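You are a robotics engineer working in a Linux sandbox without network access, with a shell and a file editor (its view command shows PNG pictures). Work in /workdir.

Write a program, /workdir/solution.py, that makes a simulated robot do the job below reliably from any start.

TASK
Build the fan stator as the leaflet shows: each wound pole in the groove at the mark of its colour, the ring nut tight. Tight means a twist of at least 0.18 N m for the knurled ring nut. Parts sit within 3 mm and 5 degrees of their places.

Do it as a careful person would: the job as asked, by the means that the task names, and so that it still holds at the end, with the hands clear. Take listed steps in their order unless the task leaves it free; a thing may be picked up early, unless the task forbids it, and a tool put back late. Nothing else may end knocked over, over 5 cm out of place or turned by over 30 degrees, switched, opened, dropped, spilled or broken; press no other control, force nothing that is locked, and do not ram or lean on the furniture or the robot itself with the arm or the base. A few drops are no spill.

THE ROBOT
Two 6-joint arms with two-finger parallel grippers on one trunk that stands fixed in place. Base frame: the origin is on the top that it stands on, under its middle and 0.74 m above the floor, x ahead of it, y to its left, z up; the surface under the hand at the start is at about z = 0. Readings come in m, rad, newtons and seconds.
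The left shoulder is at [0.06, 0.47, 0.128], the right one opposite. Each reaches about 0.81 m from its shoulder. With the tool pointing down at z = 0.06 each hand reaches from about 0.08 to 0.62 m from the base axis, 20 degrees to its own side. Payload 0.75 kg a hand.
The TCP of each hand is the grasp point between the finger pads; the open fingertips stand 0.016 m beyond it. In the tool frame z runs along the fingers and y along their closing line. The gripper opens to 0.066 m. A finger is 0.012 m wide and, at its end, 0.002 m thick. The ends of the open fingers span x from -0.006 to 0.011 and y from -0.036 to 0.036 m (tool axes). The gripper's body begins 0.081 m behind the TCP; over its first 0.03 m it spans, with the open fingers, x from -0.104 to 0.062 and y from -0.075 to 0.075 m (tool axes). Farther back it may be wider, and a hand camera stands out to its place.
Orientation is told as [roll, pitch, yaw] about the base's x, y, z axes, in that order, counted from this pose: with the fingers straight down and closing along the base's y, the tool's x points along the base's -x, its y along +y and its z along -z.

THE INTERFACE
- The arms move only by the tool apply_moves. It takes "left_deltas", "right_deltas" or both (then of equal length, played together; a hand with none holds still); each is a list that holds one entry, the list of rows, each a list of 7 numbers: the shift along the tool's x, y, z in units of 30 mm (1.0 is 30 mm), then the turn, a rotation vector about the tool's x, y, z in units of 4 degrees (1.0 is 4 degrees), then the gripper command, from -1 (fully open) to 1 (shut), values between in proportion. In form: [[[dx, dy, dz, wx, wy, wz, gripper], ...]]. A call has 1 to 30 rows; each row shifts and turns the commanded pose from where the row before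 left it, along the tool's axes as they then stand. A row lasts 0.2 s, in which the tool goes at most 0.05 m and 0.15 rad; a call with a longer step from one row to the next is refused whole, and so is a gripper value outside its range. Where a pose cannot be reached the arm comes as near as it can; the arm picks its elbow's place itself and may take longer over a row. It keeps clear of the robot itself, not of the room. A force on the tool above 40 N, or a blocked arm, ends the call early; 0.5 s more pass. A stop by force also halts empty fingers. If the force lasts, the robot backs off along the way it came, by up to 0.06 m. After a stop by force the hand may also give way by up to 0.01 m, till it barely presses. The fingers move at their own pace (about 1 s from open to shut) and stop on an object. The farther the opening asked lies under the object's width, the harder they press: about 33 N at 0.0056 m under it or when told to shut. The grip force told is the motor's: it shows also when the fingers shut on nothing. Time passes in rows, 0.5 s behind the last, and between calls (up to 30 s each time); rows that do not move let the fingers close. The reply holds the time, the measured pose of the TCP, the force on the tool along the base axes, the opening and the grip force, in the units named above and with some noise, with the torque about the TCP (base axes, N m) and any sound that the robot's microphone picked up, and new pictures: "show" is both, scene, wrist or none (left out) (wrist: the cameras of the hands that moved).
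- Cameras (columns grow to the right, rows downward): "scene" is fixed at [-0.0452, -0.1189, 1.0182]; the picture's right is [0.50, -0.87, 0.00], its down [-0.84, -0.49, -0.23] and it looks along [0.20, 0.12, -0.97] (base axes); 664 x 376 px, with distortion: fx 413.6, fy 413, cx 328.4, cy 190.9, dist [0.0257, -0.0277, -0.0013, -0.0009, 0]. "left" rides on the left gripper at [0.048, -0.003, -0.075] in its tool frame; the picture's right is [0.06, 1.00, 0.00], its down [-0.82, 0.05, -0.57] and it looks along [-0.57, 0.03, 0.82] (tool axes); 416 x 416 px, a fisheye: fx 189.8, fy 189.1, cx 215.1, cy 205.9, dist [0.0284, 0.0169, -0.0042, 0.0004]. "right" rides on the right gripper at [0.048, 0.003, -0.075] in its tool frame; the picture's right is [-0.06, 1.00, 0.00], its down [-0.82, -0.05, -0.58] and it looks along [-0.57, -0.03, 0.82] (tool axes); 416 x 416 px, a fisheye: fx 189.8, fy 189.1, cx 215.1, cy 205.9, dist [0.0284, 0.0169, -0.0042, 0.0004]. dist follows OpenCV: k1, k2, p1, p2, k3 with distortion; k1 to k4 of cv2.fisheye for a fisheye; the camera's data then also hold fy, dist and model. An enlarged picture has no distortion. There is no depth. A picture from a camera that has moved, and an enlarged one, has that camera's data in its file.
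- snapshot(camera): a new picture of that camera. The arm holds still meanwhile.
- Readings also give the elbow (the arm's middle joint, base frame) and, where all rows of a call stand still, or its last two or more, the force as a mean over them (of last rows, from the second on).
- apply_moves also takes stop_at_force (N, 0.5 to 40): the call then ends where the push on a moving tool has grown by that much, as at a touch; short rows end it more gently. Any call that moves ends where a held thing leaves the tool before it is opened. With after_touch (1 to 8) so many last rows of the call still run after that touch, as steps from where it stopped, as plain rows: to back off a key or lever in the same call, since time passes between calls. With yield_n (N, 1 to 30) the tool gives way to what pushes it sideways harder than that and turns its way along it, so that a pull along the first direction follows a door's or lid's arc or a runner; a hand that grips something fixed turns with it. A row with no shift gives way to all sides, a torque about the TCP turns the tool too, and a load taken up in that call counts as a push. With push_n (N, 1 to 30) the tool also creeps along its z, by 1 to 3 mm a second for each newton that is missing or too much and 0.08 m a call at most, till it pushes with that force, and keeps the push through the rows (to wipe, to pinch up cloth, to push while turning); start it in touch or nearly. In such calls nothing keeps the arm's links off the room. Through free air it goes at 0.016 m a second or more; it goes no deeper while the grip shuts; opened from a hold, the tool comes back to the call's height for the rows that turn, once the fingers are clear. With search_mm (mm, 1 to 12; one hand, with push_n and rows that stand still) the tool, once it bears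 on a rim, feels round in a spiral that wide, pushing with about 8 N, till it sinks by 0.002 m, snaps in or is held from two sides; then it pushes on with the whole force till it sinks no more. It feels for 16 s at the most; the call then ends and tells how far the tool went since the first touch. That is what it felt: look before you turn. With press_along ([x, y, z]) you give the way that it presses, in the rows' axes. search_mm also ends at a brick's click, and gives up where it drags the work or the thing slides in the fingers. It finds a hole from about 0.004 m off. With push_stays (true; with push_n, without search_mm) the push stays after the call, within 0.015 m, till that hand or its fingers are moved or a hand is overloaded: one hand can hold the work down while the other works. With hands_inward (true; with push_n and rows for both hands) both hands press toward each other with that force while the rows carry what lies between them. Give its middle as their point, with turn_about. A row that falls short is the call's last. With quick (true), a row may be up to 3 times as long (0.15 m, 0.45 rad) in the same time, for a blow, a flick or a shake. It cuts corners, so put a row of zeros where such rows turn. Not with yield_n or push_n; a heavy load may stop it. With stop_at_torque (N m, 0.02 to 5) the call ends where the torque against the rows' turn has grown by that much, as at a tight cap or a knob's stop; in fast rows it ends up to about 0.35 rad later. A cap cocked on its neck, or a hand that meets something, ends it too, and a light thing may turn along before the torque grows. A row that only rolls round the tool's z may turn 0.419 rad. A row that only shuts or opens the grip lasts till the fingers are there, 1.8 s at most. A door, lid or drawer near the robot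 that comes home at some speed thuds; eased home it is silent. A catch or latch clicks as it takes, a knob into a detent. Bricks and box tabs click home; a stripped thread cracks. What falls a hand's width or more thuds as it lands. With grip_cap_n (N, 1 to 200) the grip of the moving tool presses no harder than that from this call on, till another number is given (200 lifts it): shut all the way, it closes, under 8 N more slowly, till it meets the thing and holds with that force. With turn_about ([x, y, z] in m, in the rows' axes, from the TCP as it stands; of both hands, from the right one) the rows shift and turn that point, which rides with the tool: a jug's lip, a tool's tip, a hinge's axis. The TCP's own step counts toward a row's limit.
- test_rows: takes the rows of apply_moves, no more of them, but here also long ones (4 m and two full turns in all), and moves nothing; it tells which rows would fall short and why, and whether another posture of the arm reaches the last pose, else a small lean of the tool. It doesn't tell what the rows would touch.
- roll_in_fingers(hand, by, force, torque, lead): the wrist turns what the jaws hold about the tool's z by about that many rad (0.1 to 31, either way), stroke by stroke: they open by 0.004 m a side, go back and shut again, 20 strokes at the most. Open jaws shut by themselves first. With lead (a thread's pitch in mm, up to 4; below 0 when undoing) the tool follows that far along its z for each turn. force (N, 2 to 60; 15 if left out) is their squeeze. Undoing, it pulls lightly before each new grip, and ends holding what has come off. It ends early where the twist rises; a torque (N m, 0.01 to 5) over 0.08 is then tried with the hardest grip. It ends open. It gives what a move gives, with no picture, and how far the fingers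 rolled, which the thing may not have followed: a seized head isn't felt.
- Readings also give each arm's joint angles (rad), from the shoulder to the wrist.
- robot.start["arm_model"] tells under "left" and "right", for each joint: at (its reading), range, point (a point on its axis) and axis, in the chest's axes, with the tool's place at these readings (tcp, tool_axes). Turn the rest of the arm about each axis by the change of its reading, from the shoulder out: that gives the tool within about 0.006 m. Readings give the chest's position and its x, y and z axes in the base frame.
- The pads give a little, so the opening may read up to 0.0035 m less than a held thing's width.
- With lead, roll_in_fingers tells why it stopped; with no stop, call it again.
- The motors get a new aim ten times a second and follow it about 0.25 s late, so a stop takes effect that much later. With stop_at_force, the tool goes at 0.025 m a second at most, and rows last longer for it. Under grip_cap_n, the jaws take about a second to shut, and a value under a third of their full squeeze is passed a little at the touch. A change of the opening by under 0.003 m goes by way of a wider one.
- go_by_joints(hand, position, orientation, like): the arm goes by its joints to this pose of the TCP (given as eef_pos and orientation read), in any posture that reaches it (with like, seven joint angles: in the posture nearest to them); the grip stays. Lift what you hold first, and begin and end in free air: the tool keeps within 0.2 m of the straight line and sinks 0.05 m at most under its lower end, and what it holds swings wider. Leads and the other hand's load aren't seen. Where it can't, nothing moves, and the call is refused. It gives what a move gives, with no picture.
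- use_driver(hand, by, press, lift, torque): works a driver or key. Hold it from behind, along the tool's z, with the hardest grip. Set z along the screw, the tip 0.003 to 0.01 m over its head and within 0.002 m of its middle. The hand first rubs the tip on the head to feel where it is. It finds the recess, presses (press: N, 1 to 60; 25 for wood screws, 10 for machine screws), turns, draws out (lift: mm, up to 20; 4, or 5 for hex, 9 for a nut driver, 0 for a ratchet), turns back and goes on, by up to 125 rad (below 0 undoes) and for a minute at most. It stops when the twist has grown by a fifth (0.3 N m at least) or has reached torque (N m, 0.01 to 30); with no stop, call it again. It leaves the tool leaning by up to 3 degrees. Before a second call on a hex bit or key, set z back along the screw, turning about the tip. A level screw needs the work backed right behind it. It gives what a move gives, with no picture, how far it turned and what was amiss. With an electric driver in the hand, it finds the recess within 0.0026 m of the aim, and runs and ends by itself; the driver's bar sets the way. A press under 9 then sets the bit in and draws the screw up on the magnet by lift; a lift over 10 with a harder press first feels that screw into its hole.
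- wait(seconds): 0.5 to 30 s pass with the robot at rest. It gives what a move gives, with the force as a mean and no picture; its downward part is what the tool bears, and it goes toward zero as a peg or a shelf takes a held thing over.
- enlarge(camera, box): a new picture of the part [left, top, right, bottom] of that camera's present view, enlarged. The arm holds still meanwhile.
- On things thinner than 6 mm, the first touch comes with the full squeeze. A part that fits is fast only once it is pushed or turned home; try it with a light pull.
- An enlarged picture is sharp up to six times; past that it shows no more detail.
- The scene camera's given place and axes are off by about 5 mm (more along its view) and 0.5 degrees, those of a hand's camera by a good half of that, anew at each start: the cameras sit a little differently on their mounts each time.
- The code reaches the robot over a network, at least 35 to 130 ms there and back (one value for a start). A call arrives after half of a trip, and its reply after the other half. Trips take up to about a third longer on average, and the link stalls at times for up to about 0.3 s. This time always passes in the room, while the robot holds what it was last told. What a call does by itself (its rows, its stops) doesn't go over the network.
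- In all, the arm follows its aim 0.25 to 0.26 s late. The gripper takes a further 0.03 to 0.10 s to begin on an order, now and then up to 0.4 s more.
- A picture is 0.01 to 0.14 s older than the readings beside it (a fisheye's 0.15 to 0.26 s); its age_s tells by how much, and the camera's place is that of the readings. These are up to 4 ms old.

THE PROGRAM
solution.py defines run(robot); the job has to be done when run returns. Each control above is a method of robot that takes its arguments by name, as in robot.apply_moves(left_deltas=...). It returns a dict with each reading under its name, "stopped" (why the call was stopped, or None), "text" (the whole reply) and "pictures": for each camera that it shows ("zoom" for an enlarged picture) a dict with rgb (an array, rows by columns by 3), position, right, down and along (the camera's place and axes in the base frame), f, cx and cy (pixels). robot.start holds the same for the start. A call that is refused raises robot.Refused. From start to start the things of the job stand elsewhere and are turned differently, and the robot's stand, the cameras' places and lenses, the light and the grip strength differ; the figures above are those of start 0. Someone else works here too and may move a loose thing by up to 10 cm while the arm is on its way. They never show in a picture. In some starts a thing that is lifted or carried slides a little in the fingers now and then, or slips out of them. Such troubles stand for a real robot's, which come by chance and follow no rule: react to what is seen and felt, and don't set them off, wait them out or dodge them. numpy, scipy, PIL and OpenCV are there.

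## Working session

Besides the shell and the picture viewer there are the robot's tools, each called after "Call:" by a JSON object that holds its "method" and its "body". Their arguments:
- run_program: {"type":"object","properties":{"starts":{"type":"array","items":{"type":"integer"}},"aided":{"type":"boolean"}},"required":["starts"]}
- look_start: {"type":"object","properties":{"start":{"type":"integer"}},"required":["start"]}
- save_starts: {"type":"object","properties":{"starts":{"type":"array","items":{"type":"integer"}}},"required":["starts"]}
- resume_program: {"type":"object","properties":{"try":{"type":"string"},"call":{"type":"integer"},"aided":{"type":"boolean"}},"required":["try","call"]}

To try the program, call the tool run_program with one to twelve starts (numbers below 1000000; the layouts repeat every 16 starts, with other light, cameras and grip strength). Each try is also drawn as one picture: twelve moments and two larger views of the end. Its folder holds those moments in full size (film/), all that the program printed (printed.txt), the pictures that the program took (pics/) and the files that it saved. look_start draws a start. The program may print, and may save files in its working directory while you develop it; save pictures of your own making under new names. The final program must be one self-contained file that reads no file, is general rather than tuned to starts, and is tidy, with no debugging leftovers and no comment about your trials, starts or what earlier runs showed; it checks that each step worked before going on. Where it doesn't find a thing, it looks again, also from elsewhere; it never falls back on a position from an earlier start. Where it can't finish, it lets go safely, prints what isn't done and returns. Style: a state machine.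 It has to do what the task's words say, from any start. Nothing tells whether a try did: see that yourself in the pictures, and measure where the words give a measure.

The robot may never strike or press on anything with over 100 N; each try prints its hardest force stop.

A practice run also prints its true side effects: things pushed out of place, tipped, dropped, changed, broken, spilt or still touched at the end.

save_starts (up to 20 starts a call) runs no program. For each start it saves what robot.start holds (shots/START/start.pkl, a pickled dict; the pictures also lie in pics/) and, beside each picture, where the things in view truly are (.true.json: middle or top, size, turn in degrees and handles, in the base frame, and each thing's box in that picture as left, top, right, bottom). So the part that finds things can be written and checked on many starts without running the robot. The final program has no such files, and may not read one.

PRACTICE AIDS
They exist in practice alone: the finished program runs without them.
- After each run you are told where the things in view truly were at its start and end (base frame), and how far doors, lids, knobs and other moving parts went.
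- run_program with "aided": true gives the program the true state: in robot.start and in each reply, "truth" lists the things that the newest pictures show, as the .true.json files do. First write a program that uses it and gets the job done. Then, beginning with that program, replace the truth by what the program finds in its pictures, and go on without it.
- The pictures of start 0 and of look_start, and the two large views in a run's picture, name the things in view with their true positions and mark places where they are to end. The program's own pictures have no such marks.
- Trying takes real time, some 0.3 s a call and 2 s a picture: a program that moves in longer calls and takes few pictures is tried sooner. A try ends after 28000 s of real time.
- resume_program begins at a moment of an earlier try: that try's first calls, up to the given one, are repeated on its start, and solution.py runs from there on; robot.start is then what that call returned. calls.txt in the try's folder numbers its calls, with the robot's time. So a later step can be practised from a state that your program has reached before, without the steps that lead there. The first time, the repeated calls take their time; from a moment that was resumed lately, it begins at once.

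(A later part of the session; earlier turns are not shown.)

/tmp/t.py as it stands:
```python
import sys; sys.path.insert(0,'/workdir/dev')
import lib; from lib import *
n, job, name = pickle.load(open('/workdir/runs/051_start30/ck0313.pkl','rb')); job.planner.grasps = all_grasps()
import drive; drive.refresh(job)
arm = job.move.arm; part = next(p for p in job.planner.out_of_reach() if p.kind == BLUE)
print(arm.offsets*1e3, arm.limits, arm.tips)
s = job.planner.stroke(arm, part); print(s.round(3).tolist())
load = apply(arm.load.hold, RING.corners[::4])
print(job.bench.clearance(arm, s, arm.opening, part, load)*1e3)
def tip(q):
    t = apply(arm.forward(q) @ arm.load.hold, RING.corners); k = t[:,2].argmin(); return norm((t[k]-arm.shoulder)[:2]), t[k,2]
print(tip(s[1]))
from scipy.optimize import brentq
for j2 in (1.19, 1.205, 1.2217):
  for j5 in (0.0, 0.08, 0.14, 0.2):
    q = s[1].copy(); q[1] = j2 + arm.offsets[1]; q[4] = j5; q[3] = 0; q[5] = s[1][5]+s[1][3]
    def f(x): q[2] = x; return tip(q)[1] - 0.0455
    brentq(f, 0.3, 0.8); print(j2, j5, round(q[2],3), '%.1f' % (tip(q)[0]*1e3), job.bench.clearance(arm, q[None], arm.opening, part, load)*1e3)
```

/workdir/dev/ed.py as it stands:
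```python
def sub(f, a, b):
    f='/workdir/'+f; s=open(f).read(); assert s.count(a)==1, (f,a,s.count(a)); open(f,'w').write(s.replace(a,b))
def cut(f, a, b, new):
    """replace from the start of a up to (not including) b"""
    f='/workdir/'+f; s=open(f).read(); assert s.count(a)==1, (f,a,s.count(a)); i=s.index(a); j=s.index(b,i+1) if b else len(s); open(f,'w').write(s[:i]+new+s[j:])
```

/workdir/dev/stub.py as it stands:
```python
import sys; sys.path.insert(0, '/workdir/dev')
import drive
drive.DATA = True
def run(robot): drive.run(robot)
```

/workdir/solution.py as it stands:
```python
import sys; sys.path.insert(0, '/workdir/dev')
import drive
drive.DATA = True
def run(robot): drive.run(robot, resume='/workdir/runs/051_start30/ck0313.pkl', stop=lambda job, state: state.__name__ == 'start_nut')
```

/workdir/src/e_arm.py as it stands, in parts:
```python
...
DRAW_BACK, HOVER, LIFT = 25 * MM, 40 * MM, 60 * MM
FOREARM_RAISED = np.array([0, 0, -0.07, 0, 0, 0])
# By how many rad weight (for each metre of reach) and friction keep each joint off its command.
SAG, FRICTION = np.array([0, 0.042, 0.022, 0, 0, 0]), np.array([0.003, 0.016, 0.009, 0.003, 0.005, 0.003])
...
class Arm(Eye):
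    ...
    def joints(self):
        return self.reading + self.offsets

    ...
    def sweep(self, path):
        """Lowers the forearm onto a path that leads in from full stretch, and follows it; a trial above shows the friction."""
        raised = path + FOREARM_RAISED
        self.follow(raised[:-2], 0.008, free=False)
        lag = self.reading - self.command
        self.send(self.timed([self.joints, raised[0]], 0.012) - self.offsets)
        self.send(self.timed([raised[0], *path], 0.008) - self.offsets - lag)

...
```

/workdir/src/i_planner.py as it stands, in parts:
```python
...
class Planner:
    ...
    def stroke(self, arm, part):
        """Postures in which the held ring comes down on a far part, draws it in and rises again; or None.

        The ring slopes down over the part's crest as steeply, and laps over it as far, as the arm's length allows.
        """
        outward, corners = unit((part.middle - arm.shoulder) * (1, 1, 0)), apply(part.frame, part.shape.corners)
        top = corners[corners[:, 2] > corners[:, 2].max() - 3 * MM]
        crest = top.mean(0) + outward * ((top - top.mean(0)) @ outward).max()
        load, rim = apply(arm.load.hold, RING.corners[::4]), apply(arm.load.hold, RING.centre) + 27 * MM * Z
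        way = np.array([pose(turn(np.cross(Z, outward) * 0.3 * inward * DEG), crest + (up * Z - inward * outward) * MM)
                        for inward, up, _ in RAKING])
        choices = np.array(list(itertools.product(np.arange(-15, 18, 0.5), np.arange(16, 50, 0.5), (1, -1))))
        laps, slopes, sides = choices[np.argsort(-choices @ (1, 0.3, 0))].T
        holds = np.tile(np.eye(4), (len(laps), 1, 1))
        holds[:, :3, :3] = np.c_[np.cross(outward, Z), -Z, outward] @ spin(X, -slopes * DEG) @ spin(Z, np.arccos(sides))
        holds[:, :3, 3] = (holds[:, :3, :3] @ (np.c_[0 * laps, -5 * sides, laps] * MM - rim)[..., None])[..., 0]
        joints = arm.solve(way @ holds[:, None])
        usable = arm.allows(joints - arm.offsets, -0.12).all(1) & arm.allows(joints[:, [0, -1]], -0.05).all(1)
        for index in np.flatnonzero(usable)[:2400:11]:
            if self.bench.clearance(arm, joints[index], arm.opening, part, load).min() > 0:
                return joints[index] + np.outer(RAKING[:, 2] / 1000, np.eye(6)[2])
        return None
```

```bash
cd /workdir; cat runs/061_start30/log.txt | cut -c1-230 | grep "STROKE\|PLAN\|PRINT\|    tipR\|Trace\|Error\|END\|STATE \(rake\|survey\|lose\|put_aside\|recover\)" | head -100
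```

```text
[313 t447] STATE rake real 5
[313 t447]   STROKE blue pole slope 16 tip R 0.848 z 0.046 top R 0.840..0.854 z 0.045 [1.178 1.215 0.536 0.082 0.099 -1.654]
[314 t454]     tipR 844.4 z 82.7 [1.175 1.135 0.563 0.127 0.156 -1.676] [-0 4 18 53 3 -54] [([0.373, 0.318, 0.023], 0)]
[316 t454]   STROKE blue pole slope 17 tip R 0.846 z 0.048 top R 0.840..0.854 z 0.047 [1.178 1.206 0.523 0.056 0.147 -1.629]
[318 t465]     tipR 820.1 z 67.4 [1.179 1.044 0.668 0.049 0.301 -1.601] [-3 59 9 8 -3 -10] [([0.373, 0.318, 0.023], 0)]
[319 t469]     tipR 851.7 z 71.3 [1.178 1.209 0.481 0.103 0.131 -1.662] [-0 2 27 26 -6 -32] [([0.373, 0.318, 0.023], 0)]
[321 t479]     tipR 789.9 z 90.5 [1.179 0.943 0.670 0.032 0.558 -1.584] [-2 58 16 5 5 -6] [([0.359, 0.288, 0.012], 90)]
[324 t479] STATE rake real 59
[324 t479]   STROKE blue pole slope 24 tip R 0.836 z 0.031 top R 0.809..0.829 z 0.034 [1.175 1.192 0.519 0.046 0.279 -1.620]
[325 t483]     tipR 834.4 z 70.2 [1.171 1.147 0.471 0.080 0.372 -1.633] [-3 20 -8 23 26 -26] [([0.359, 0.288, 0.012], 90)]
[327 t483]   STROKE blue pole slope 23 tip R 0.838 z 0.029 top R 0.810..0.830 z 0.033 [1.176 1.197 0.535 0.056 0.232 -1.631]
[329 t492]     tipR 811.7 z 46.3 [1.177 1.060 0.643 0.059 0.392 -1.617] [-4 61 4 16 -4 -22] [([0.359, 0.288, 0.012], 90)]
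[330 t496]     tipR 843.7 z 47.3 [1.173 1.213 0.469 0.094 0.243 -1.652] [-3 15 4 17 21 -19] [([0.363, 0.292, 0.012], 90)]
[332 t505]     tipR 778.1 z 67.4 [1.175 0.956 0.664 0.027 0.633 -1.579] [-5 49 36 3 -14 -5] [([0.346, 0.252, 0.012], 90)]
[335 t505] STATE rake real 110
[335 t505]   STROKE blue pole slope 36 tip R 0.787 z 0.024 top R 0.764..0.773 z 0.035 [1.172 0.995 0.767 0.030 0.446 -1.607]
[336 t508]     tipR 786.5 z 63.1 [1.173 0.960 0.702 0.036 0.543 -1.592] [1 14 -13 -7 16 4] [([0.346, 0.252, 0.012], 90)]
[338 t508]   STROKE blue pole slope 37 tip R 0.787 z 0.023 top R 0.764..0.773 z 0.034 [1.172 0.994 0.771 0.030 0.443 -1.608]
[339 t514]     tipR 761.6 z 39.3 [1.168 0.945 0.724 0.038 0.667 -1.594] [-3 53 28 5 -8 -7] [([0.346, 0.252, 0.012], 90)]
[340 t516]     tipR 796.2 z 42.1 [1.167 1.003 0.720 0.065 0.439 -1.625] [-6 8 18 14 6 -16] [([0.346, 0.252, 0.012], 90)]
[341 t521]     tipR 730.5 z 67.0 [1.171 0.924 0.588 0.037 0.970 -1.595] [-5 61 9 9 -2 -10] []
[344 t521] STATE rake real 140
[344 t521]   STROKE blue pole slope 47 tip R 0.746 z 0.020 top R 0.730..0.734 z 0.034 [1.159 0.924 0.795 0.010 0.680 -1.585]
[345 t524]     tipR 742.3 z 42.4 [1.158 0.916 0.723 0.026 0.779 -1.579] [-0 57 1 3 9 -4] []
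[347 t524]   STROKE blue pole slope 48 tip R 0.746 z 0.021 top R 0.730..0.734 z 0.034 [1.158 0.925 0.792 0.010 0.682 -1.585]
[348 t528]     tipR 724.2 z 45.7 [1.153 0.923 0.649 0.030 0.940 -1.582] [-5 52 3 7 2 -7] []
[349 t529]     tipR 759.3 z 43.5 [1.150 0.942 0.712 0.037 0.692 -1.595] [-8 16 -11 5 19 -9] []
[350 t534]     tipR 688.6 z 88.0 [1.159 0.921 0.451 0.017 1.270 -1.577] [-4 10 15 -1 -3 -3] []
[353 t534] STATE rake real 164
[353 t534]   STROKE blue pole slope 49 tip R 0.707 z 0.012 top R 0.692..0.699 z 0.023 [1.146 0.774 1.096 0.022 0.556 -1.603]
[356 t538]   STROKE blue pole slope 49 tip R 0.706 z 0.021 top R 0.688..0.694 z 0.035 [1.143 0.761 1.083 0.019 0.591 -1.600]
[364 t549] STATE rake real 194
[364 t549]   STROKE yellow pole slope 46 tip R 0.750 z 0.033 top R 0.721..0.737 z 0.046 [1.532 0.904 0.807 0.009 0.663 -1.584]
[367 t553]   STROKE yellow pole slope 46 tip R 0.750 z 0.033 top R 0.721..0.737 z 0.046 [1.531 0.906 0.804 0.009 0.664 -1.584]
[369 t560]     tipR 763.2 z 57.5 [1.524 0.918 0.732 0.035 0.663 -1.592] [-6 12 -3 5 9 -7] []
[370 t564]     tipR 692.5 z 97.5 [1.529 0.901 0.467 0.025 1.248 -1.581] [-6 0 43 2 -22 -4] []
[377 t564] STATE rake real 225
[377 t564] STATE put_aside real 225
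[391 t584]   PLAN ('3.4', 'right', 'yellow pole', [85 211 22], 'up', [0.0 0.0 1.0], 'z', [0.0 0.5 -0.9], 'y', [1 -0 -0], [47 1 35], 'op 28', ('stand', [71 -113 23], [0.0 0.0 1.0])) cpu 0.3
[418 t625]   PLAN ('0.2', 'right', 'yellow pole', [70 -114 23], 'up', [0.0 0.0 1.0], 'z', [0.0 0.0 -1.0], 'y', [0 1 0], [47 0 32], 'op 26', 'seat') cpu 0.1
[453 t679]   PLAN ('3.4', 'right', 'blue pole', [85 -278 22], 'up', [-1.0 -0.1 -0.0], 'z', [0.7 0.0 -0.7], 'y', [0 1 0], [33 0 12], 'op 32', ('stand', [171 -213 31], [0.0 0.0 1.0])) cpu 0.3
[473 t712]   PLAN ('0.2', 'right', 'blue pole', [171 -210 31], 'up', [0.0 0.0 1.0], 'z', [0.0 0.0 -1.0], 'y', [0 1 0], [47 0 32], 'op 26', 'seat') cpu 0.1
[507 t758]   PLAN ('4.3', 'right', 'blue pole', [33 181 22], 'up', [0.0 -0.0 1.0], 'z', [-0.0 -0.7 -0.7], 'y', [1 -0 0], [47 -2 38], 'op 28', ('stand', [71 87 23], [0.0 0.0 1.0])) cpu 0.4
[531 t790]   PLAN ('1.0', 'right', 'blue pole', [72 91 23], 'up', [0.0 -0.0 1.0], 'z', [0.0 0.0 -1.0], 'y', [-0 -1 0], [47 0 32], 'op 26', 'seat') cpu 0.1
[557 t828]   PLAN ('2.6', 'right', 'blue pole', [330 119 14], 'up', [0.3 1.0 0.1], 'z', [-0.7 -0.7 0.0], 'y', [0 0 1], [44 -2 22], 'op 59', ('stand', [271 87 20], [0.3 1.0 0.0])) cpu 0.7
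[578 t860]   PLAN ('5.0', 'right', 'blue pole', [269 92 21], 'up', [0.3 1.0 -0.0], 'z', [-0.0 -0.7 -0.7], 'y', [-1 0 0], [47 -2 38], 'op 28', ('stand', [271 87 31], [0.0 0.0 1.0])) cpu 0.3
[601 t899]   PLAN ('1.1', 'right', 'blue pole', [273 91 32], 'up', [0.0 -0.0 1.0], 'z', [-0.3 0.0 -1.0], 'y', [0 1 0], [46 0 34], 'op 26', 'seat') cpu 0.0
[655 t972]   PLAN ('2.2', 'right', 'connection ring', [169 94 33], 'up', [-0.9 0.3 -0.0], 'z', [0.8 -0.6 -0.0], 'y', [-1 -1 0], [2 -1 5], 'op 66', ('stand', [271 87 35], [-0.9 0.3 -0.0])) cpu 10.9
[660 t992]   PLAN ('2.3', 'right', 'connection ring', [158 108 32], 'up', [0.4 0.9 0.0], 'z', [-0.8 -0.6 -0.0], 'y', [-1 1 0], [-2 -1 5], 'op 66', ('stand', [71 -113 27], [0.8 0.6 -0.0])) cpu 7.9
[681 t1030]   PLAN ('3.7', 'right', 'connection ring', [72 -113 24], 'up', [0.8 0.6 0.0], 'z', [-0.7 -0.3 -0.7], 'y', [0 -1 0], [-2 -1 7], 'op 66', ('stand', [71 -113 5], [0.0 0.0 1.0])) cpu 2.0
[703 t1068]   PLAN ('1.6', 'right', 'connection ring', [71 -112 5], 'up', [0.0 0.0 1.0], 'z', [0.0 0.0 -1.0], 'y', [1 -1 0], [0 0 3], 'op 66', 'seat') cpu 0.4
[733 t1108]   PLAN ('0.6', 'right', 'ring nut', [257 -306 16], 'up', [-0.0 -0.0 1.0], 'z', [0.0 0.0 -1.0], 'y', [-1 0 0], [-1 -3 4], 'op 42', 'seat') cpu 0.1
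[758 t1145] END real 985
```

```bash
cd /workdir; grep -n "" runs/061_start30/log.txt | awk -F: '$0 ~ /\[(37[7-9]|38[0-9]|390|65[0-9]|66[0-9]) /' | cut -c1-250 | head -70
```

```text
4:[315 t454]   examine right blue pole OK 1.03 [377 315 23] ('up', [0.00 0.01 1.00], 'low', [0.3]) true-err [4 -3 0] tilt 0 cpu 0.9
68:[377 t564]   load connection ring True [0.77 0.80 0.00] [89.6 212.4 123.2] up [-0.67 0.53 0.51] true-err [3 -1 -2] tilt 60 hold [-16.6 11.6 4.9] [0.78 -0.62 -0.02] 
69:[377 t564] STATE rake real 225
70:[377 t564] STATE put_aside real 225
71:[378 t564]   load connection ring True [0.77 0.93 0.00] [90.2 212.1 123.4] up [-0.68 0.53 0.51] true-err [3 -1 -2] tilt 60 hold [-16.1 11.8 4.9] [0.79 -0.62 -0.02] 
72:[378 t564] STATE set_down real 226
73:[381 t574]   load connection ring True [0.58 0.77 0.00] [172.2 86.4 87.7] up [-0.94 0.35 0.01] true-err [2 -2 -0] tilt 90 hold [-16.3 11.8 4.9] [0.79 -0.61 -0.01] 
74:[382 t574]   examine no view blue pole [32 182 21]
75:[382 t574]   track blue pole False 0.00 [31.8 182.1 21.2] up [0.02 0.02 1.00] true-err [2 0 -2] tilt 0
76:[384 t578]   play right {'push_n': 3} [] tool [176.1 85.7 53.2] op 0.0088 T 0.08 G 33.1
77:[389 t584]   examine right connection ring no 0.05 [176 88 31] ('up', [0.09 -0.17 -0.98], 'low', [20.7]) true-err [20 -21 -4] tilt 90 cpu 1.2
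78:[390 t584]   track connection ring True 0.31 [168.9 94.1 32.6] up [-0.94 0.33 -0.00] true-err [13 -15 -2] tilt 90
322:[650 t972]   track red pole True 0.36 [241.4 -29.1 39.9] up [0.01 -0.00 1.00] true-err [1 -3 -1] tilt 0
323:[651 t972]   track blue pole True 0.45 [257.8 -50.2 41.1] up [0.01 -0.00 1.00] true-err [1 -4 0] tilt 0
324:[652 t972]   track red pole True 0.49 [240.5 -97.5 40.3] up [0.01 0.00 1.00] true-err [1 -4 -1] tilt 0
325:[653 t972]   track blue pole True 0.46 [191.3 -37.7 40.1] up [0.00 -0.00 1.00] true-err [1 -4 -1] tilt 0
326:[654 t972]   track blue pole True 0.50 [214.1 -102.3 40.8] up [0.01 -0.00 1.00] true-err [0 -3 -0] tilt 0
327:[655 t972]   track yellow pole True 0.38 [214.2 -24.8 40.6] up [0.00 -0.00 1.00] true-err [1 -4 -0] tilt 0
328:[655 t972]   SEATINGS [('yel', [0.3], [0.0]), ('red', [-0.9], [-0.4]), ('yel', [0.4], [-0.0]), ('red', [-0.3], [-0.7]), ('blu', [0.8], [0.8]), ('red', [-0.2], [-0.0]), ('blu', [-0.1], [-0.6]), ('blu', [0.3], [0.2]), ('yel', [0.4], [-0.1])] true [
329:[655 t972] STATE choose real 792
330:[655 t972]   PLAN ('2.2', 'right', 'connection ring', [169 94 33], 'up', [-0.9 0.3 -0.0], 'z', [0.8 -0.6 -0.0], 'y', [-1 -1 0], [2 -1 5], 'op 66', ('stand', [271 87 35], [-0.9 0.3 -0.0])) cpu 10.9
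331:[655 t972] STATE approach real 803
332:[657 t992]   examine right connection ring no 0.31 [158 109 32] ('up', [-0.94 0.34 0.00], 'low', [5.4]) true-err [3 0 -3] tilt 90 cpu 1.6
333:[658 t992]   track connection ring False 0.10 [168.9 94.1 32.6] up [-0.94 0.33 -0.00] true-err [14 -15 -2] tilt 90
334:[660 t992]   examine right connection ring OK 0.34 [158 108 32] ('up', [0.43 0.90 0.01], 'low', [5.1]) true-err [3 -1 -3] tilt 90 cpu 1.4
335:[660 t992]   examine no view connection ring [137 -72 9]
336:[660 t992] STATE choose real 820
337:[660 t992]   PLAN ('2.3', 'right', 'connection ring', [158 108 32], 'up', [0.4 0.9 0.0], 'z', [-0.8 -0.6 -0.0], 'y', [-1 1 0], [-2 -1 5], 'op 66', ('stand', [71 -113 27], [0.8 0.6 -0.0])) cpu 7.9
338:[660 t992] STATE approach real 828
339:[662 t1006]   examine right connection ring OK 0.36 [158 108 34] ('up', [0.46 0.89 0.01], 'low', [6.6]) true-err [3 -1 -1] tilt 90 cpu 1.4
340:[663 t1006] STATE grasp real 837
341:[665 t1009]   track connection ring True 0.41 [158.0 107.2 35.1] up [0.43 0.90 0.00] true-err [3 -2 0] tilt 90
342:[666 t1011]   close_in err [-1.3 0.6 -0.1] [-0.1 -0.1 0.0]
343:[667 t1013]   play right {'grip_cap_n': 200} [] tool [157.9 110.0 33.3] op 0.052 T 0.07 G 32.9
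344:[669 t1016]   load connection ring True [0.42 0.40 0.23] [156.3 107.5 88.6] up [0.44 0.90 0.00] true-err [2 -3 1] tilt 89 hold [-1.6 -1.2 3.4] [-0.77 -0.64 0.00] 
345:[669 t1016] STATE set_down real 845
346:[669 t1016]   route right 2 cpu 0.2
```

View /workdir/runs/061_start30/film.png

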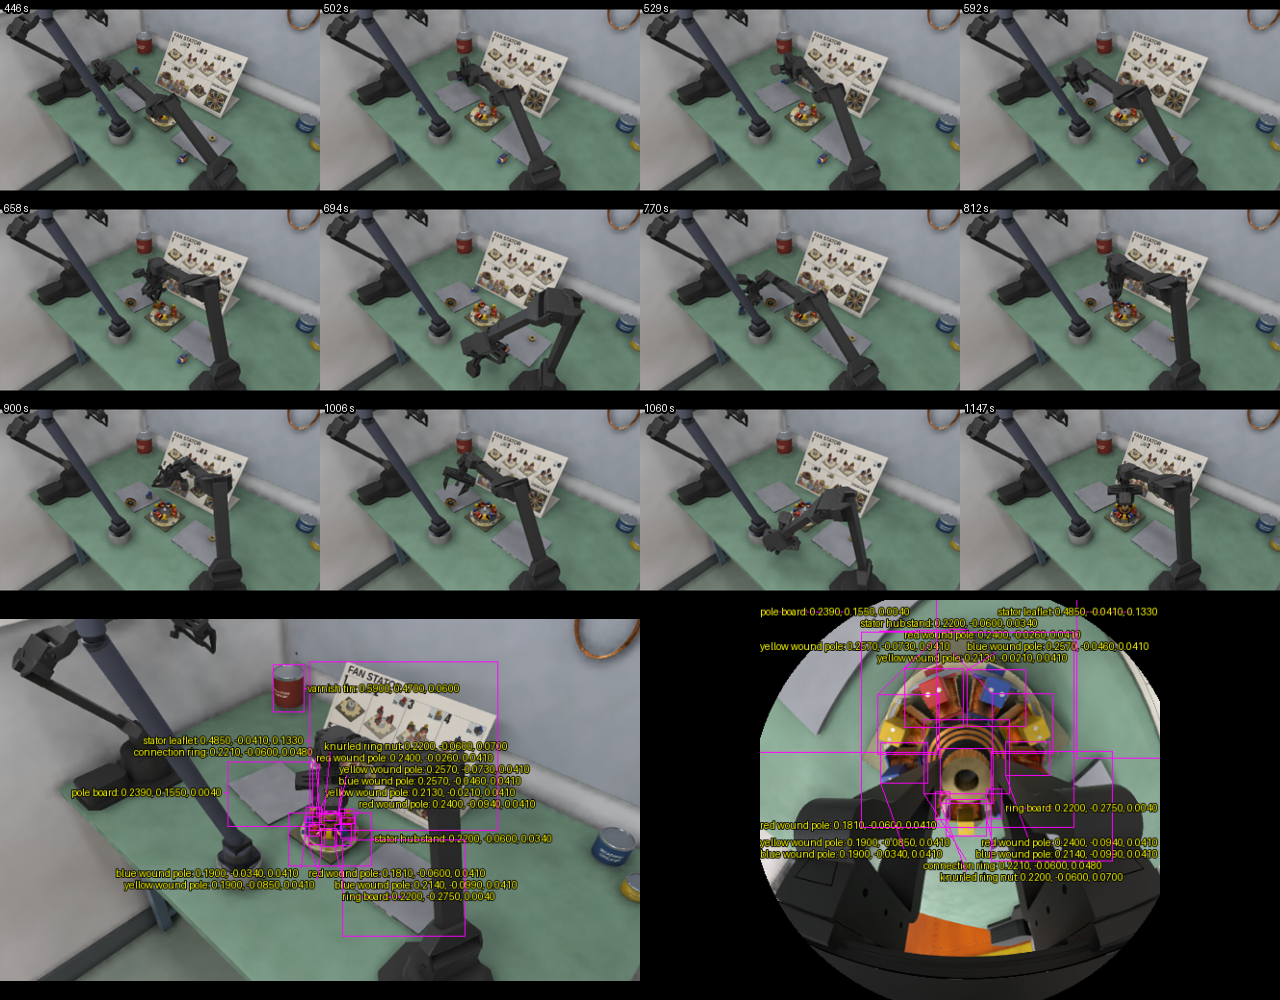

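```bash
cd /workdir; cat > /tmp/e1.py <<'X'
import sys; sys.path.insert(0,'/workdir/dev')
from ed import *
sub('src/e_arm.py', "FOREARM_RAISED = np.array([0, 0, -0.07, 0, 0, 0])\n", "")
sub('src/e_arm.py', "        raised = path + FOREARM_RAISED\n", "        raised = path - (0, 0, 0.11, 0, 0, 0)\n")
sub('src/i_planner.py', "        for index in np.flatnonzero(usable)[:2400:11]:", "        for index in np.flatnonzero(usable & (joints[:, :-2, 2].min(1) > 0.47))[:2400:11]:")
X
python /tmp/e1.py; cp dev/stub.py solution.py; cp -r src keep/src_062; python /tmp/t.py | head -5
```

```text
[  0.    -0.49  -0.6  -21.2    9.81   1.21] [[-2.93 -1.7   0.45 -2.93  0.2  -2.93]
 [ 2.93  1.1   2.99  2.93  2.08  2.93]] [ 0.   -0.    0.02]
[[1.178, 1.148, 0.556, 0.05, 0.162, -1.623], [1.178, 1.215, 0.536, 0.082, 0.099, -1.654], [1.178, 1.215, 0.566, 0.082, 0.099, -1.654], [1.178, 1.107, 0.705, 0.052, 0.155, -1.625], [1.178, 1.065, 0.746, 0.04, 0.197, -1.614], [1.178, 1.028, 0.773, 0.031, 0.248, -1.605], [1.178, 0.983, 0.806, 0.023, 0.333, -1.597], [1.178, 0.929, 0.717, 0.016, 0.492, -1.589]]
[ 18.25   0.44 -11.19   4.43  13.54  23.39  24.36  37.14]
(np.float64(0.8477794070359187), np.float64(0.045922590296478924))
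```

Call:
{"method": "run_program", "body": {"starts": [42,43,44,45,46,47], "aided": true}}

```text
start 42: the program ran to its end; ended at 845 s after 556 calls; force stops 0; side effects: none; picture: runs/062_start42/film.png
truly, at the start (base frame, m): red wound pole middle [0.276, 0.279, 0.031], turned 162.0 degrees; yellow wound pole middle [0.222, 0.386, 0.031], turned -58.0 degrees; blue wound pole middle [0.113, -0.138, 0.023], turned -97.0 degrees; red wound pole middle [0.194, 0.23, 0.031], turned 82.0 degrees; yellow wound pole middle [0.223, -0.134, 0.031], turned -71.0 degrees; blue wound pole middle [0.411, 0.377, 0.023], turned -102.0 degrees; red wound pole middle [0.165, 0.065, 0.023], turned -87.0 degrees; yellow wound pole middle [0.243, 0.208, 0.031], turned 92.0 degrees; blue wound pole middle [0.221, 0.289, 0.031], turned 175.0 degrees; connection ring middle [0.261, -0.058, 0.013], turned 83.0 degrees; knurled ring nut middle [0.328, -0.176, 0.015], turned -175.0 degrees; ring board middle [0.282, -0.13, 0.004], turned -95.0 degrees; stator hub stand middle [0.27, 0.09, 0.034], turned -90.0 degrees; stator leaflet middle [0.51, 0.088, 0.133], turned -87.0 degrees; pole board middle [0.26, 0.285, 0.004], turned -96.0 degrees
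truly, at the end (base frame, m): red wound pole middle [0.23, 0.091, 0.041], turned -180.0 degrees; yellow wound pole middle [0.307, 0.077, 0.041], turned -20.0 degrees; blue wound pole middle [0.263, 0.052, 0.041], turned -100.0 degrees; red wound pole middle [0.289, 0.057, 0.041], turned -60.0 degrees; yellow wound pole middle [0.239, 0.066, 0.041], turned -141.0 degrees; blue wound pole middle [0.307, 0.104, 0.041], turned 19.0 degrees; red wound pole middle [0.29, 0.125, 0.041], turned 60.0 degrees; yellow wound pole middle [0.263, 0.13, 0.041], turned 100.0 degrees; blue wound pole middle [0.24, 0.116, 0.041], turned 140.0 degrees; connection ring middle [0.269, 0.091, 0.048], turned 23.0 degrees; knurled ring nut middle [0.269, 0.091, 0.059], turned -123.0 degrees; pole board middle [0.26, 0.285, 0.004], turned -96.0 degrees; flux tin middle [0.59, -0.49, 0.018], turned -78.0 degrees; ring board middle [0.282, -0.13, 0.004], turned -95.0 degrees; grease tin middle [0.66, -0.41, 0.03], turned -78.0 degrees; stator hub stand middle [0.269, 0.091, 0.034], turned -90.0 degrees
The stator is built, and the ring nut is tight with 0.27 N m.

start 43: the program ran to its end; ended at 894 s after 587 calls; force stops 0; side effects: none; picture: runs/062_start43/film.png
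truly, at the start (base frame, m): red wound pole middle [0.303, 0.258, 0.031], turned -78.0 degrees; yellow wound pole middle [0.149, 0.341, 0.031], turned -2.0 degrees; blue wound pole middle [0.162, -0.176, 0.031], turned -174.0 degrees; red wound pole middle [0.22, 0.136, 0.013], turned -131.0 degrees; yellow wound pole middle [0.004, -0.178, 0.023], turned 112.0 degrees; blue wound pole middle [0.268, 0.332, 0.031], turned -172.0 degrees; red wound pole middle [0.04, -0.109, 0.023], turned 63.0 degrees; yellow wound pole middle [0.275, 0.175, 0.031], turned 56.0 degrees; blue wound pole middle [0.222, 0.277, 0.031], turned 1.0 degrees; connection ring middle [0.285, -0.118, 0.013], turned 73.0 degrees; knurled ring nut middle [0.219, -0.331, 0.007], turned 90.0 degrees; stator leaflet middle [0.443, 0.02, 0.133], turned -91.0 degrees; stator hub stand middle [0.22, 0.04, 0.034], turned -90.0 degrees; ring board middle [0.226, -0.165, 0.004], turned -89.0 degrees; pole board middle [0.23, 0.262, 0.004], turned -84.0 degrees; grease tin middle [0.61, -0.46, 0.03], turned -78.0 degrees
truly, at the end (base frame, m): red wound pole middle [0.24, 0.073, 0.041], turned 60.0 degrees; yellow wound pole middle [0.213, 0.078, 0.041], turned 100.0 degrees; blue wound pole middle [0.19, 0.065, 0.041], turned 139.0 degrees; red wound pole middle [0.24, 0.005, 0.041], turned -60.0 degrees; yellow wound pole middle [0.19, 0.014, 0.041], turned -140.0 degrees; blue wound pole middle [0.258, 0.053, 0.041], turned 19.0 degrees; red wound pole middle [0.18, 0.04, 0.041], turned 180.0 degrees; yellow wound pole middle [0.257, 0.026, 0.041], turned -21.0 degrees; blue wound pole middle [0.213, 0.0, 0.041], turned -100.0 degrees; connection ring middle [0.22, 0.039, 0.048], turned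 -46.0 degrees; knurled ring nut middle [0.22, 0.04, 0.059], turned 12.0 degrees; pole board middle [0.23, 0.262, 0.004], turned -84.0 degrees; flux tin middle [0.54, -0.54, 0.018], turned -78.0 degrees; varnish tin middle [0.59, 0.57, 0.06], turned -78.0 degrees; grease tin middle [0.61, -0.46, 0.03], turned -78.0 degrees; ring board middle [0.226, -0.165, 0.004], turned -89.0 degrees
The stator is built, and the ring nut is tight with 0.29 N m.

start 44: the program ran to its end; ended at 753 s after 504 calls; force stops 0; side effects: none; picture: runs/062_start44/film.png
truly, at the start (base frame, m): red wound pole middle [0.292, 0.216, 0.031], turned -49.0 degrees; yellow wound pole middle [0.048, 0.176, 0.023], turned 39.0 degrees; blue wound pole middle [0.224, -0.191, 0.031], turned -162.0 degrees; yellow wound pole middle [0.361, -0.352, 0.023], turned 131.0 degrees; blue wound pole middle [0.331, 0.29, 0.031], turned -31.0 degrees; red wound pole middle [0.111, -0.111, 0.023], turned -30.0 degrees; yellow wound pole middle [0.289, 0.106, 0.031], turned 76.0 degrees; blue wound pole middle [0.129, 0.214, 0.023], turned 0.0 degrees; connection ring middle [0.33, -0.148, 0.013], turned -65.0 degrees; knurled ring nut middle [0.314, -0.234, 0.015], turned 130.0 degrees; stator leaflet middle [0.526, 0.008, 0.133], turned -101.0 degrees; stator hub stand middle [0.27, -0.01, 0.034], turned -90.0 degrees; ring board middle [0.271, -0.207, 0.004], turned -88.0 degrees; pole board middle [0.27, 0.205, 0.004], turned -90.0 degrees; grease tin middle [0.66, -0.51, 0.03], turned -78.0 degrees; flux tin middle [0.59, -0.59, 0.018], turned -78.0 degrees
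truly, at the end (base frame, m): red wound pole middle [0.289, 0.024, 0.041], turned 60.0 degrees; yellow wound pole middle [0.264, 0.028, 0.041], turned 100.0 degrees; blue wound pole middle [0.264, -0.049, 0.041], turned -100.0 degrees; red wound pole middle [0.231, -0.011, 0.041], turned -179.0 degrees; yellow wound pole middle [0.307, -0.024, 0.041], turned -20.0 degrees; blue wound pole middle [0.307, 0.003, 0.041], turned 20.0 degrees; red wound pole middle [0.29, -0.044, 0.041], turned -60.0 degrees; yellow wound pole middle [0.239, -0.036, 0.041], turned -139.0 degrees; blue wound pole middle [0.239, 0.015, 0.041], turned 141.0 degrees; connection ring middle [0.271, -0.01, 0.048], turned -96.0 degrees; knurled ring nut middle [0.27, -0.01, 0.059], turned 15.0 degrees; pole board middle [0.27, 0.205, 0.004], turned -90.0 degrees; ring board middle [0.271, -0.207, 0.004], turned -88.0 degrees; flux tin middle [0.59, -0.59, 0.018], turned -78.0 degrees; varnish tin middle [0.64, 0.52, 0.06], turned -78.0 degrees; grease tin middle [0.66, -0.51, 0.03], turned -78.0 degrees
An arm was held up: stopped in row 10 (left hand): the held thing left the tool; the commanded pose is now the measured one
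The red pole has slipped out of the fingers.
Not done: a ring nut does not show square on its seat.

start 45: the program ran to its end; ended at 1180 s after 731 calls; force stops 0; side effects: none; picture: runs/062_start45/film.png
truly, at the start (base frame, m): red wound pole middle [0.345, 0.172, 0.031], turned -105.0 degrees; yellow wound pole middle [0.195, 0.26, 0.031], turned -30.0 degrees; blue wound pole middle [0.271, -0.336, 0.031], turned -6.0 degrees; red wound pole middle [0.176, 0.079, 0.012], turned -65.0 degrees; yellow wound pole middle [0.1, -0.325, 0.023], turned -131.0 degrees; blue wound pole middle [0.3, 0.315, 0.023], turned 124.0 degrees; red wound pole middle [0.201, -0.231, 0.031], turned 54.0 degrees; yellow wound pole middle [0.344, 0.102, 0.031], turned -84.0 degrees; blue wound pole middle [0.121, 0.141, 0.023], turned -129.0 degrees; connection ring middle [0.327, -0.243, 0.013], turned -19.0 degrees; knurled ring nut middle [0.355, -0.396, 0.012], turned 92.0 degrees; ring board middle [0.28, -0.298, 0.004], turned -84.0 degrees; pole board middle [0.288, 0.179, 0.004], turned -83.0 degrees; stator hub stand middle [0.27, -0.06, 0.034], turned -90.0 degrees; varnish tin middle [0.64, 0.47, 0.06], turned -78.0 degrees
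truly, at the end (base frame, m): red wound pole middle [0.289, -0.026, 0.041], turned 60.0 degrees; yellow wound pole middle [0.307, -0.073, 0.041], turned -20.0 degrees; blue wound pole middle [0.24, -0.035, 0.041], turned 140.0 degrees; red wound pole middle [0.231, -0.061, 0.041], turned -179.0 degrees; yellow wound pole middle [0.263, -0.021, 0.041], turned 100.0 degrees; blue wound pole middle [0.242, -0.234, 0.031], turned -30.0 degrees; red wound pole middle [0.29, -0.094, 0.041], turned -60.0 degrees; yellow wound pole middle [0.24, -0.085, 0.041], turned -141.0 degrees; blue wound pole middle [0.262, -0.099, 0.041], turned -102.0 degrees; connection ring middle [0.146, 0.018, 0.027], turned -30.0 degrees; knurled ring nut middle [0.355, -0.396, 0.012], turned 92.0 degrees; ring board middle [0.28, -0.298, 0.004], turned -84.0 degrees; pole board middle [0.288, 0.175, 0.004], turned -83.0 degrees; flux tin middle [0.59, -0.64, 0.018], turned -78.0 degrees; grease tin middle [0.66, -0.56, 0.03], turned -78.0 degrees; stator hub stand middle [0.27, -0.06, 0.034], turned -90.0 degrees
The left arm has no room to unfold and stays where it is.
An arm was held up: out of reach
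Not done, because a blue pole could not be brought to the hub. Still to fit: blue pole, connection ring, ring nut - the nut is not tight.

start 46: the program ran to its end; ended at 484 s after 284 calls; force stops 0; side effects: none; picture: runs/062_start46/film.png
truly, at the start (base frame, m): red wound pole middle [0.242, 0.151, 0.031], turned -75.0 degrees; yellow wound pole middle [0.081, 0.319, 0.023], turned -37.0 degrees; blue wound pole middle [0.086, -0.277, 0.019], turned 87.0 degrees; red wound pole middle [0.158, 0.107, 0.031], turned -140.0 degrees; yellow wound pole middle [0.196, -0.3, 0.031], turned 98.0 degrees; blue wound pole middle [0.373, 0.318, 0.023], turned -12.0 degrees; red wound pole middle [0.064, -0.167, 0.023], turned 31.0 degrees; yellow wound pole middle [0.262, 0.067, 0.031], turned 75.0 degrees; blue wound pole middle [0.03, 0.182, 0.023], turned -118.0 degrees; connection ring middle [0.245, -0.229, 0.013], turned -74.0 degrees; knurled ring nut middle [0.257, -0.303, 0.015], turned 82.0 degrees; flux tin middle [0.54, -0.64, 0.018], turned -78.0 degrees; grease tin middle [0.61, -0.56, 0.03], turned -78.0 degrees; varnish tin middle [0.59, 0.47, 0.06], turned -78.0 degrees; ring board middle [0.22, -0.275, 0.004], turned -90.0 degrees; pole board middle [0.239, 0.155, 0.004], turned -99.0 degrees
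truly, at the end (base frame, m): red wound pole middle [0.42, 0.224, 0.012], turned -20.0 degrees; yellow wound pole middle [0.081, 0.212, 0.023], turned -18.0 degrees; blue wound pole middle [0.086, -0.277, 0.019], turned 87.0 degrees; red wound pole middle [0.181, -0.06, 0.041], turned -180.0 degrees; yellow wound pole middle [0.196, -0.3, 0.031], turned 98.0 degrees; blue wound pole middle [0.345, 0.21, 0.013], turned -108.0 degrees; red wound pole middle [0.24, -0.025, 0.041], turned 60.0 degrees; yellow wound pole middle [0.262, 0.067, 0.031], turned 75.0 degrees; blue wound pole middle [0.03, 0.182, 0.023], turned -118.0 degrees; connection ring middle [0.04, 0.057, 0.005], turned 67.0 degrees; knurled ring nut middle [0.257, -0.303, 0.015], turned 82.0 degrees; ring board middle [0.22, -0.275, 0.004], turned -90.0 degrees; grease tin middle [0.61, -0.56, 0.03], turned -78.0 degrees; flux tin middle [0.54, -0.64, 0.018], turned -78.0 degrees; varnish tin middle [0.59, 0.47, 0.06], turned -78.0 degrees; stator leaflet middle [0.485, -0.041, 0.133], turned -87.0 degrees
The left arm has no room to unfold and stays where it is.
An arm was held up: stopped in row 10 (right hand): the held thing left the tool; the commanded pose is now the measured one
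The red pole has slipped out of the fingers.
The connection ring has slipped out of the fingers.
Not done, because a red pole could not be brought to the hub. Still to fit: red pole, yellow pole, yellow pole, yellow pole, blue pole, blue pole, blue pole, connection ring, ring nut - the nut is not tight.

start 47: the program ran to its end; ended at 983 s after 685 calls; force stops 0; side effects: none; picture: runs/062_start47/film.png
truly, at the start (base frame, m): red wound pole middle [0.359, 0.193, 0.026], turned -172.0 degrees; yellow wound pole middle [0.302, 0.311, 0.031], turned -88.0 degrees; blue wound pole middle [0.13, -0.217, 0.023], turned -26.0 degrees; red wound pole middle [0.223, 0.145, 0.031], turned -15.0 degrees; yellow wound pole middle [0.197, -0.247, 0.031], turned -79.0 degrees; blue wound pole middle [0.476, 0.28, 0.023], turned -43.0 degrees; red wound pole middle [0.191, -0.131, 0.031], turned -70.0 degrees; yellow wound pole middle [0.291, 0.117, 0.031], turned 31.0 degrees; blue wound pole middle [0.227, 0.273, 0.031], turned 18.0 degrees; connection ring middle [0.33, -0.184, 0.013], turned 55.0 degrees; knurled ring nut middle [0.323, -0.304, 0.015], turned 168.0 degrees; stator leaflet middle [0.538, -0.014, 0.133], turned -98.0 degrees; stator hub stand middle [0.27, -0.01, 0.034], turned -90.0 degrees; pole board middle [0.264, 0.221, 0.004], turned -111.0 degrees; ring board middle [0.277, -0.21, 0.004], turned -87.0 degrees
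truly, at the end (base frame, m): red wound pole middle [0.228, -0.002, 0.041], turned -180.0 degrees; yellow wound pole middle [0.238, -0.028, 0.041], turned -139.0 degrees; blue wound pole middle [0.261, -0.042, 0.041], turned -99.0 degrees; red wound pole middle [0.287, 0.032, 0.041], turned 59.0 degrees; yellow wound pole middle [0.261, 0.037, 0.041], turned 100.0 degrees; blue wound pole middle [0.237, 0.023, 0.041], turned 141.0 degrees; red wound pole middle [0.287, -0.036, 0.041], turned -61.0 degrees; yellow wound pole middle [0.305, -0.015, 0.041], turned -20.0 degrees; blue wound pole middle [0.305, 0.011, 0.041], turned 20.0 degrees; connection ring middle [0.268, -0.003, 0.048], turned 57.0 degrees; knurled ring nut middle [0.268, -0.002, 0.059], turned -131.0 degrees; pole board middle [0.264, 0.221, 0.004], turned -111.0 degrees; ring board middle [0.277, -0.21, 0.004], turned -86.0 degrees; varnish tin middle [0.64, 0.52, 0.06], turned -78.0 degrees; flux tin middle [0.59, -0.59, 0.018], turned -78.0 degrees; grease tin middle [0.66, -0.51, 0.03], turned -78.0 degrees
The stator is built, and the ring nut is tight with 0.28 N m.
```

```bash
cd /workdir; cat runs/062_start45/log.txt | cut -c1-230 | grep "STROKE\|PLAN\|PRINT\|Trace\|Error\|END\|STATE \(rake\|survey\|lose\|put_aside\|recover\)" | head -100
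```

```text
[5 t4] PRINT The left arm has no room to unfold and stays where it is.
[24 t40] STATE survey real 35
[46 t69]   PLAN ('0.0', 'right', 'red pole', [201 -225 30], 'up', [0.0 0.0 1.0], 'z', [0.0 0.0 -1.0], 'y', [0 1 0], [47 0 32], 'op 26', 'seat') cpu 0.1
[72 t106]   PLAN ('3.8', 'right', 'red pole', [342 177 30], 'up', [0.0 0.0 1.0], 'z', [-0.7 0.0 -0.7], 'y', [-0 -1 0], [45 0 38], 'op 26', ('stand', [119 -32 23], [0.0 0.0 1.0])) cpu 0.2
[94 t142]   PLAN ('0.0', 'right', 'red pole', [119 -30 23], 'up', [0.0 -0.0 1.0], 'z', [0.0 0.0 -1.0], 'y', [0 1 0], [47 0 32], 'op 26', 'seat') cpu 0.1
[119 t178]   PLAN ('2.0', 'right', 'red pole', [172 81 10], 'up', [0.3 0.9 0.0], 'z', [-0.3 -1.0 0.0], 'y', [0 -0 -1], [46 -3 22], 'op 59', ('stand', [144 18 12], [0.3 1.0 0.0])) cpu 2.9
[140 t213]   PLAN ('4.4', 'right', 'red pole', [144 18 9], 'up', [0.3 1.0 0.0], 'z', [-0.0 -0.9 -0.5], 'y', [1 -0 0], [47 -3 39], 'op 28', ('stand', [144 18 23], [0.0 0.0 1.0])) cpu 0.5
[143 t219]   PLAN ('1.5', 'right', 'red pole', [145 19 10], 'up', [0.3 1.0 0.0], 'z', [-0.3 -1.0 0.0], 'y', [0 -0 -1], [46 -3 22], 'op 59', ('stand', [144 18 12], [0.3 1.0 0.0])) cpu 2.1
[163 t247]   PLAN ('1.5', 'right', 'red pole', [144 21 10], 'up', [0.3 1.0 -0.0], 'z', [-0.3 -1.0 0.0], 'y', [0 -0 -1], [46 -3 22], 'op 59', ('stand', [144 18 12], [0.3 1.0 0.0])) cpu 1.7
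[183 t272]   PLAN ('1.5', 'right', 'red pole', [145 19 10], 'up', [0.3 0.9 -0.0], 'z', [-0.3 -1.0 0.0], 'y', [0 -0 -1], [46 -3 22], 'op 59', ('stand', [144 18 12], [0.3 1.0 0.0])) cpu 2.4
[204 t299]   PLAN ('1.6', 'right', 'red pole', [144 19 9], 'up', [0.3 1.0 -0.0], 'z', [-0.3 -1.0 0.0], 'y', [0 -0 -1], [46 -3 22], 'op 59', ('stand', [119 -32 12], [0.3 1.0 0.0])) cpu 4.0
[226 t329]   PLAN ('4.3', 'right', 'red pole', [119 -32 10], 'up', [0.3 0.9 0.0], 'z', [-0.0 -0.9 -0.5], 'y', [1 -0 0], [47 -3 39], 'op 28', ('stand', [119 -32 23], [0.0 0.0 1.0])) cpu 0.5
[247 t363]   PLAN ('0.0', 'right', 'red pole', [119 -32 22], 'up', [0.0 -0.0 1.0], 'z', [0.0 0.0 -1.0], 'y', [0 1 0], [47 0 32], 'op 26', 'seat') cpu 0.1
[272 t394]   PLAN ('1.3', 'right', 'yellow pole', [341 106 30], 'up', [0.0 -0.0 1.0], 'z', [-0.5 0.0 -0.9], 'y', [0 1 0], [46 0 35], 'op 26', 'seat') cpu 0.2
[279 t409]   PLAN ('1.3', 'right', 'yellow pole', [342 106 31], 'up', [0.0 0.0 1.0], 'z', [-0.5 0.0 -0.9], 'y', [0 1 0], [46 0 35], 'op 26', 'seat') cpu 0.2
[284 t410]   PLAN ('0.8', 'right', 'yellow pole', [255 117 30], 'up', [0.0 -0.0 1.0], 'z', [-0.3 0.0 -1.0], 'y', [0 1 0], [46 0 34], 'op 26', 'seat') cpu 0.2
[323 t467]   PLAN ('5.8', 'right', 'yellow pole', [189 264 29], 'up', [0.0 -0.0 1.0], 'z', [0.0 0.9 -0.5], 'y', [-1 0 0], [47 3 39], 'op 28', ('stand', [119 43 23], [0.0 0.0 1.0])) cpu 0.3
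[345 t505]   PLAN ('0.2', 'right', 'yellow pole', [120 44 21], 'up', [0.0 -0.0 1.0], 'z', [0.0 0.0 -1.0], 'y', [0 1 0], [47 0 32], 'op 26', 'seat') cpu 0.2
[370 t539]   PLAN ('1.8', 'right', 'yellow pole', [100 -324 22], 'up', [0.0 0.0 1.0], 'z', [0.3 0.0 -1.0], 'y', [-0 -1 -0], [49 0 34], 'op 26', ('stand', [119 -257 23], [0.0 0.0 1.0])) cpu 1.3
[391 t568]   PLAN ('0.2', 'right', 'yellow pole', [118 -258 24], 'up', [0.0 -0.0 1.0], 'z', [0.0 0.0 -1.0], 'y', [0 1 0], [47 0 32], 'op 26', 'seat') cpu 0.1
[416 t604]   PLAN ('0.2', 'right', 'blue pole', [271 -334 30], 'up', [0.0 -0.0 1.0], 'z', [0.0 0.0 -1.0], 'y', [0 1 0], [47 0 32], 'op 26', 'seat') cpu 0.2
[466 t672]   PLAN ('1.5', 'right', 'blue pole', [119 143 20], 'up', [0.0 0.0 1.0], 'z', [-0.3 0.0 -1.0], 'y', [-0 -1 0], [46 0 34], 'op 26', 'seat') cpu 0.1
[495 t712]   PLAN None cpu 0.5
[495 t712]   PLAN ('3.5', 'right', 'connection ring', [328 -238 16], 'up', [0.0 -0.0 1.0], 'z', [0.7 -0.3 -0.7], 'y', [0 1 0], [2 -1 7], 'op 66', ('stand', [319 -232 35], [-0.9 0.3 -0.0])) cpu 1.1
[518 t748]   PLAN None cpu 0.3
[518 t748]   PLAN None cpu 0.0
[518 t748]   PLAN None cpu 0.3
[518 t748]   PLAN None cpu 0.0
[518 t748] STATE survey real 788
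[521 t755]   PLAN None cpu 0.4
[521 t755]   PLAN ('0.4', 'right', 'connection ring', [310 -225 14], 'up', [0.7 -0.7 0.0], 'z', [-0.5 0.9 -0.0], 'y', [0 0 1], [10 -18 5], 'op 24', 'seat') cpu 0.0
[526 t766]   PLAN None cpu 0.5
[526 t766]   PLAN None cpu 0.0
[526 t766]   PLAN None cpu 0.5
[526 t766]   PLAN None cpu 0.0
[526 t766] STATE survey real 810
[539 t794]   PLAN None cpu 0.5
[539 t794]   PLAN ('1.6', 'right', 'connection ring', [327 -238 20], 'up', [0.7 0.0 -0.7], 'z', [-0.9 0.5 -0.0], 'y', [-0 -0 -1], [18 -11 5], 'op 24', 'seat') cpu 0.1
[542 t806]   PLAN None cpu 0.5
[542 t806]   PLAN ('0.5', 'right', 'connection ring', [318 -236 35], 'up', [-0.8 0.6 0.0], 'z', [0.9 -0.5 0.0], 'y', [0 0 -1], [-18 11 5], 'op 24', 'seat') cpu 0.0
[552 t824] STATE rake real 857
[552 t824]   STROKE blue pole slope 20 tip R 0.844 z 0.039 top R 0.823..0.840 z 0.041 [1.302 1.210 0.517 -0.100 0.184 -1.466]
[555 t830]   STROKE blue pole slope 20 tip R 0.843 z 0.039 top R 0.820..0.837 z 0.042 [1.298 1.209 0.510 -0.091 0.201 -1.475]
[565 t854] STATE rake real 885
[565 t854]   STROKE blue pole slope 33 tip R 0.809 z 0.024 top R 0.770..0.795 z 0.035 [1.301 1.104 0.598 -0.038 0.445 -1.526]
[568 t858]   STROKE blue pole slope 33 tip R 0.809 z 0.025 top R 0.770..0.795 z 0.036 [1.300 1.104 0.596 -0.037 0.448 -1.527]
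[574 t874] STATE rake real 902
[574 t874]   STROKE blue pole slope 32 tip R 0.810 z 0.026 top R 0.790..0.796 z 0.038 [1.288 1.108 0.582 -0.014 0.448 1.587]
[577 t881]   STROKE blue pole slope 33 tip R 0.811 z 0.026 top R 0.773..0.795 z 0.036 [1.306 1.106 0.591 -0.050 0.450 -1.512]
[586 t912] STATE rake real 932
[586 t912]   STROKE blue pole slope 26 tip R 0.830 z 0.023 top R 0.795..0.815 z 0.033 [1.286 1.199 0.500 -0.022 0.326 1.595]
[590 t921]   STROKE blue pole slope 26 tip R 0.831 z 0.025 top R 0.795..0.815 z 0.032 [1.308 1.200 0.501 -0.086 0.325 -1.476]
[600 t958] STATE rake real 965
[600 t958]   STROKE blue pole slope 30 tip R 0.825 z 0.024 top R 0.792..0.809 z 0.032 [1.310 1.157 0.530 -0.061 0.408 -1.500]
[603 t961]   STROKE blue pole slope 30 tip R 0.825 z 0.023 top R 0.792..0.809 z 0.031 [1.309 1.158 0.533 -0.062 0.404 -1.500]
[610 t979] STATE rake real 984
[610 t979]   STROKE blue pole slope 32 tip R 0.816 z 0.026 top R 0.789..0.800 z 0.036 [1.334 1.127 0.562 -0.065 0.442 -1.495]
[613 t983]   STROKE blue pole slope 32 tip R 0.815 z 0.026 top R 0.790..0.800 z 0.036 [1.322 1.123 0.570 -0.045 0.437 -1.518]
[622 t999] STATE rake real 1004
[622 t999] STATE put_aside real 1004
[633 t1020] PRINT An arm was held up: out of reach
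[633 t1020] STATE recover real 1018
[635 t1027]   PLAN None cpu 0.5
[635 t1027]   PLAN ('0.8', 'right', 'connection ring', [244 124 32], 'up', [-0.9 0.3 -0.0], 'z', [0.7 -0.7 0.0], 'y', [0 0 1], [-15 15 5], 'op 24', 'seat') cpu 0.1
[645 t1044] STATE rake real 1033
[645 t1044] STATE put_aside real 1033
[659 t1058]   PLAN None cpu 0.5
[659 t1058]   PLAN ('0.8', 'right', 'connection ring', [244 118 30], 'up', [-0.9 0.3 0.0], 'z', [0.7 -0.7 0.0], 'y', [0 0 1], [-15 15 5], 'op 24', 'seat') cpu 0.0
[670 t1075] STATE rake real 1058
[670 t1075] STATE put_aside real 1058
[683 t1090]   PLAN ('4.8', 'right', 'blue pole', [259 248 24], 'up', [-1.0 0.1 -0.0], 'z', [0.7 0.7 -0.0], 'y', [-0 0 -1], [47 0 22], 'op 59', ('stand', [244 118 27], [-1.0 0.0 0.0])) cpu 0.6
[705 t1129]   PLAN ('3.8', 'right', 'blue pole', [242 119 24], 'up', [-1.0 0.1 -0.0], 'z', [0.7 0.0 -0.7], 'y', [-0 -1 -0], [33 0 12], 'op 32', ('stand', [244 -232 31], [0.0 0.0 1.0])) cpu 0.3
[731 t1180] PRINT Not done, because a blue pole could not be brought to the hub. Still to fit: blue pole, connection ring, ring nut - the nut is not tight.
[731 t1180] END real 1127
```

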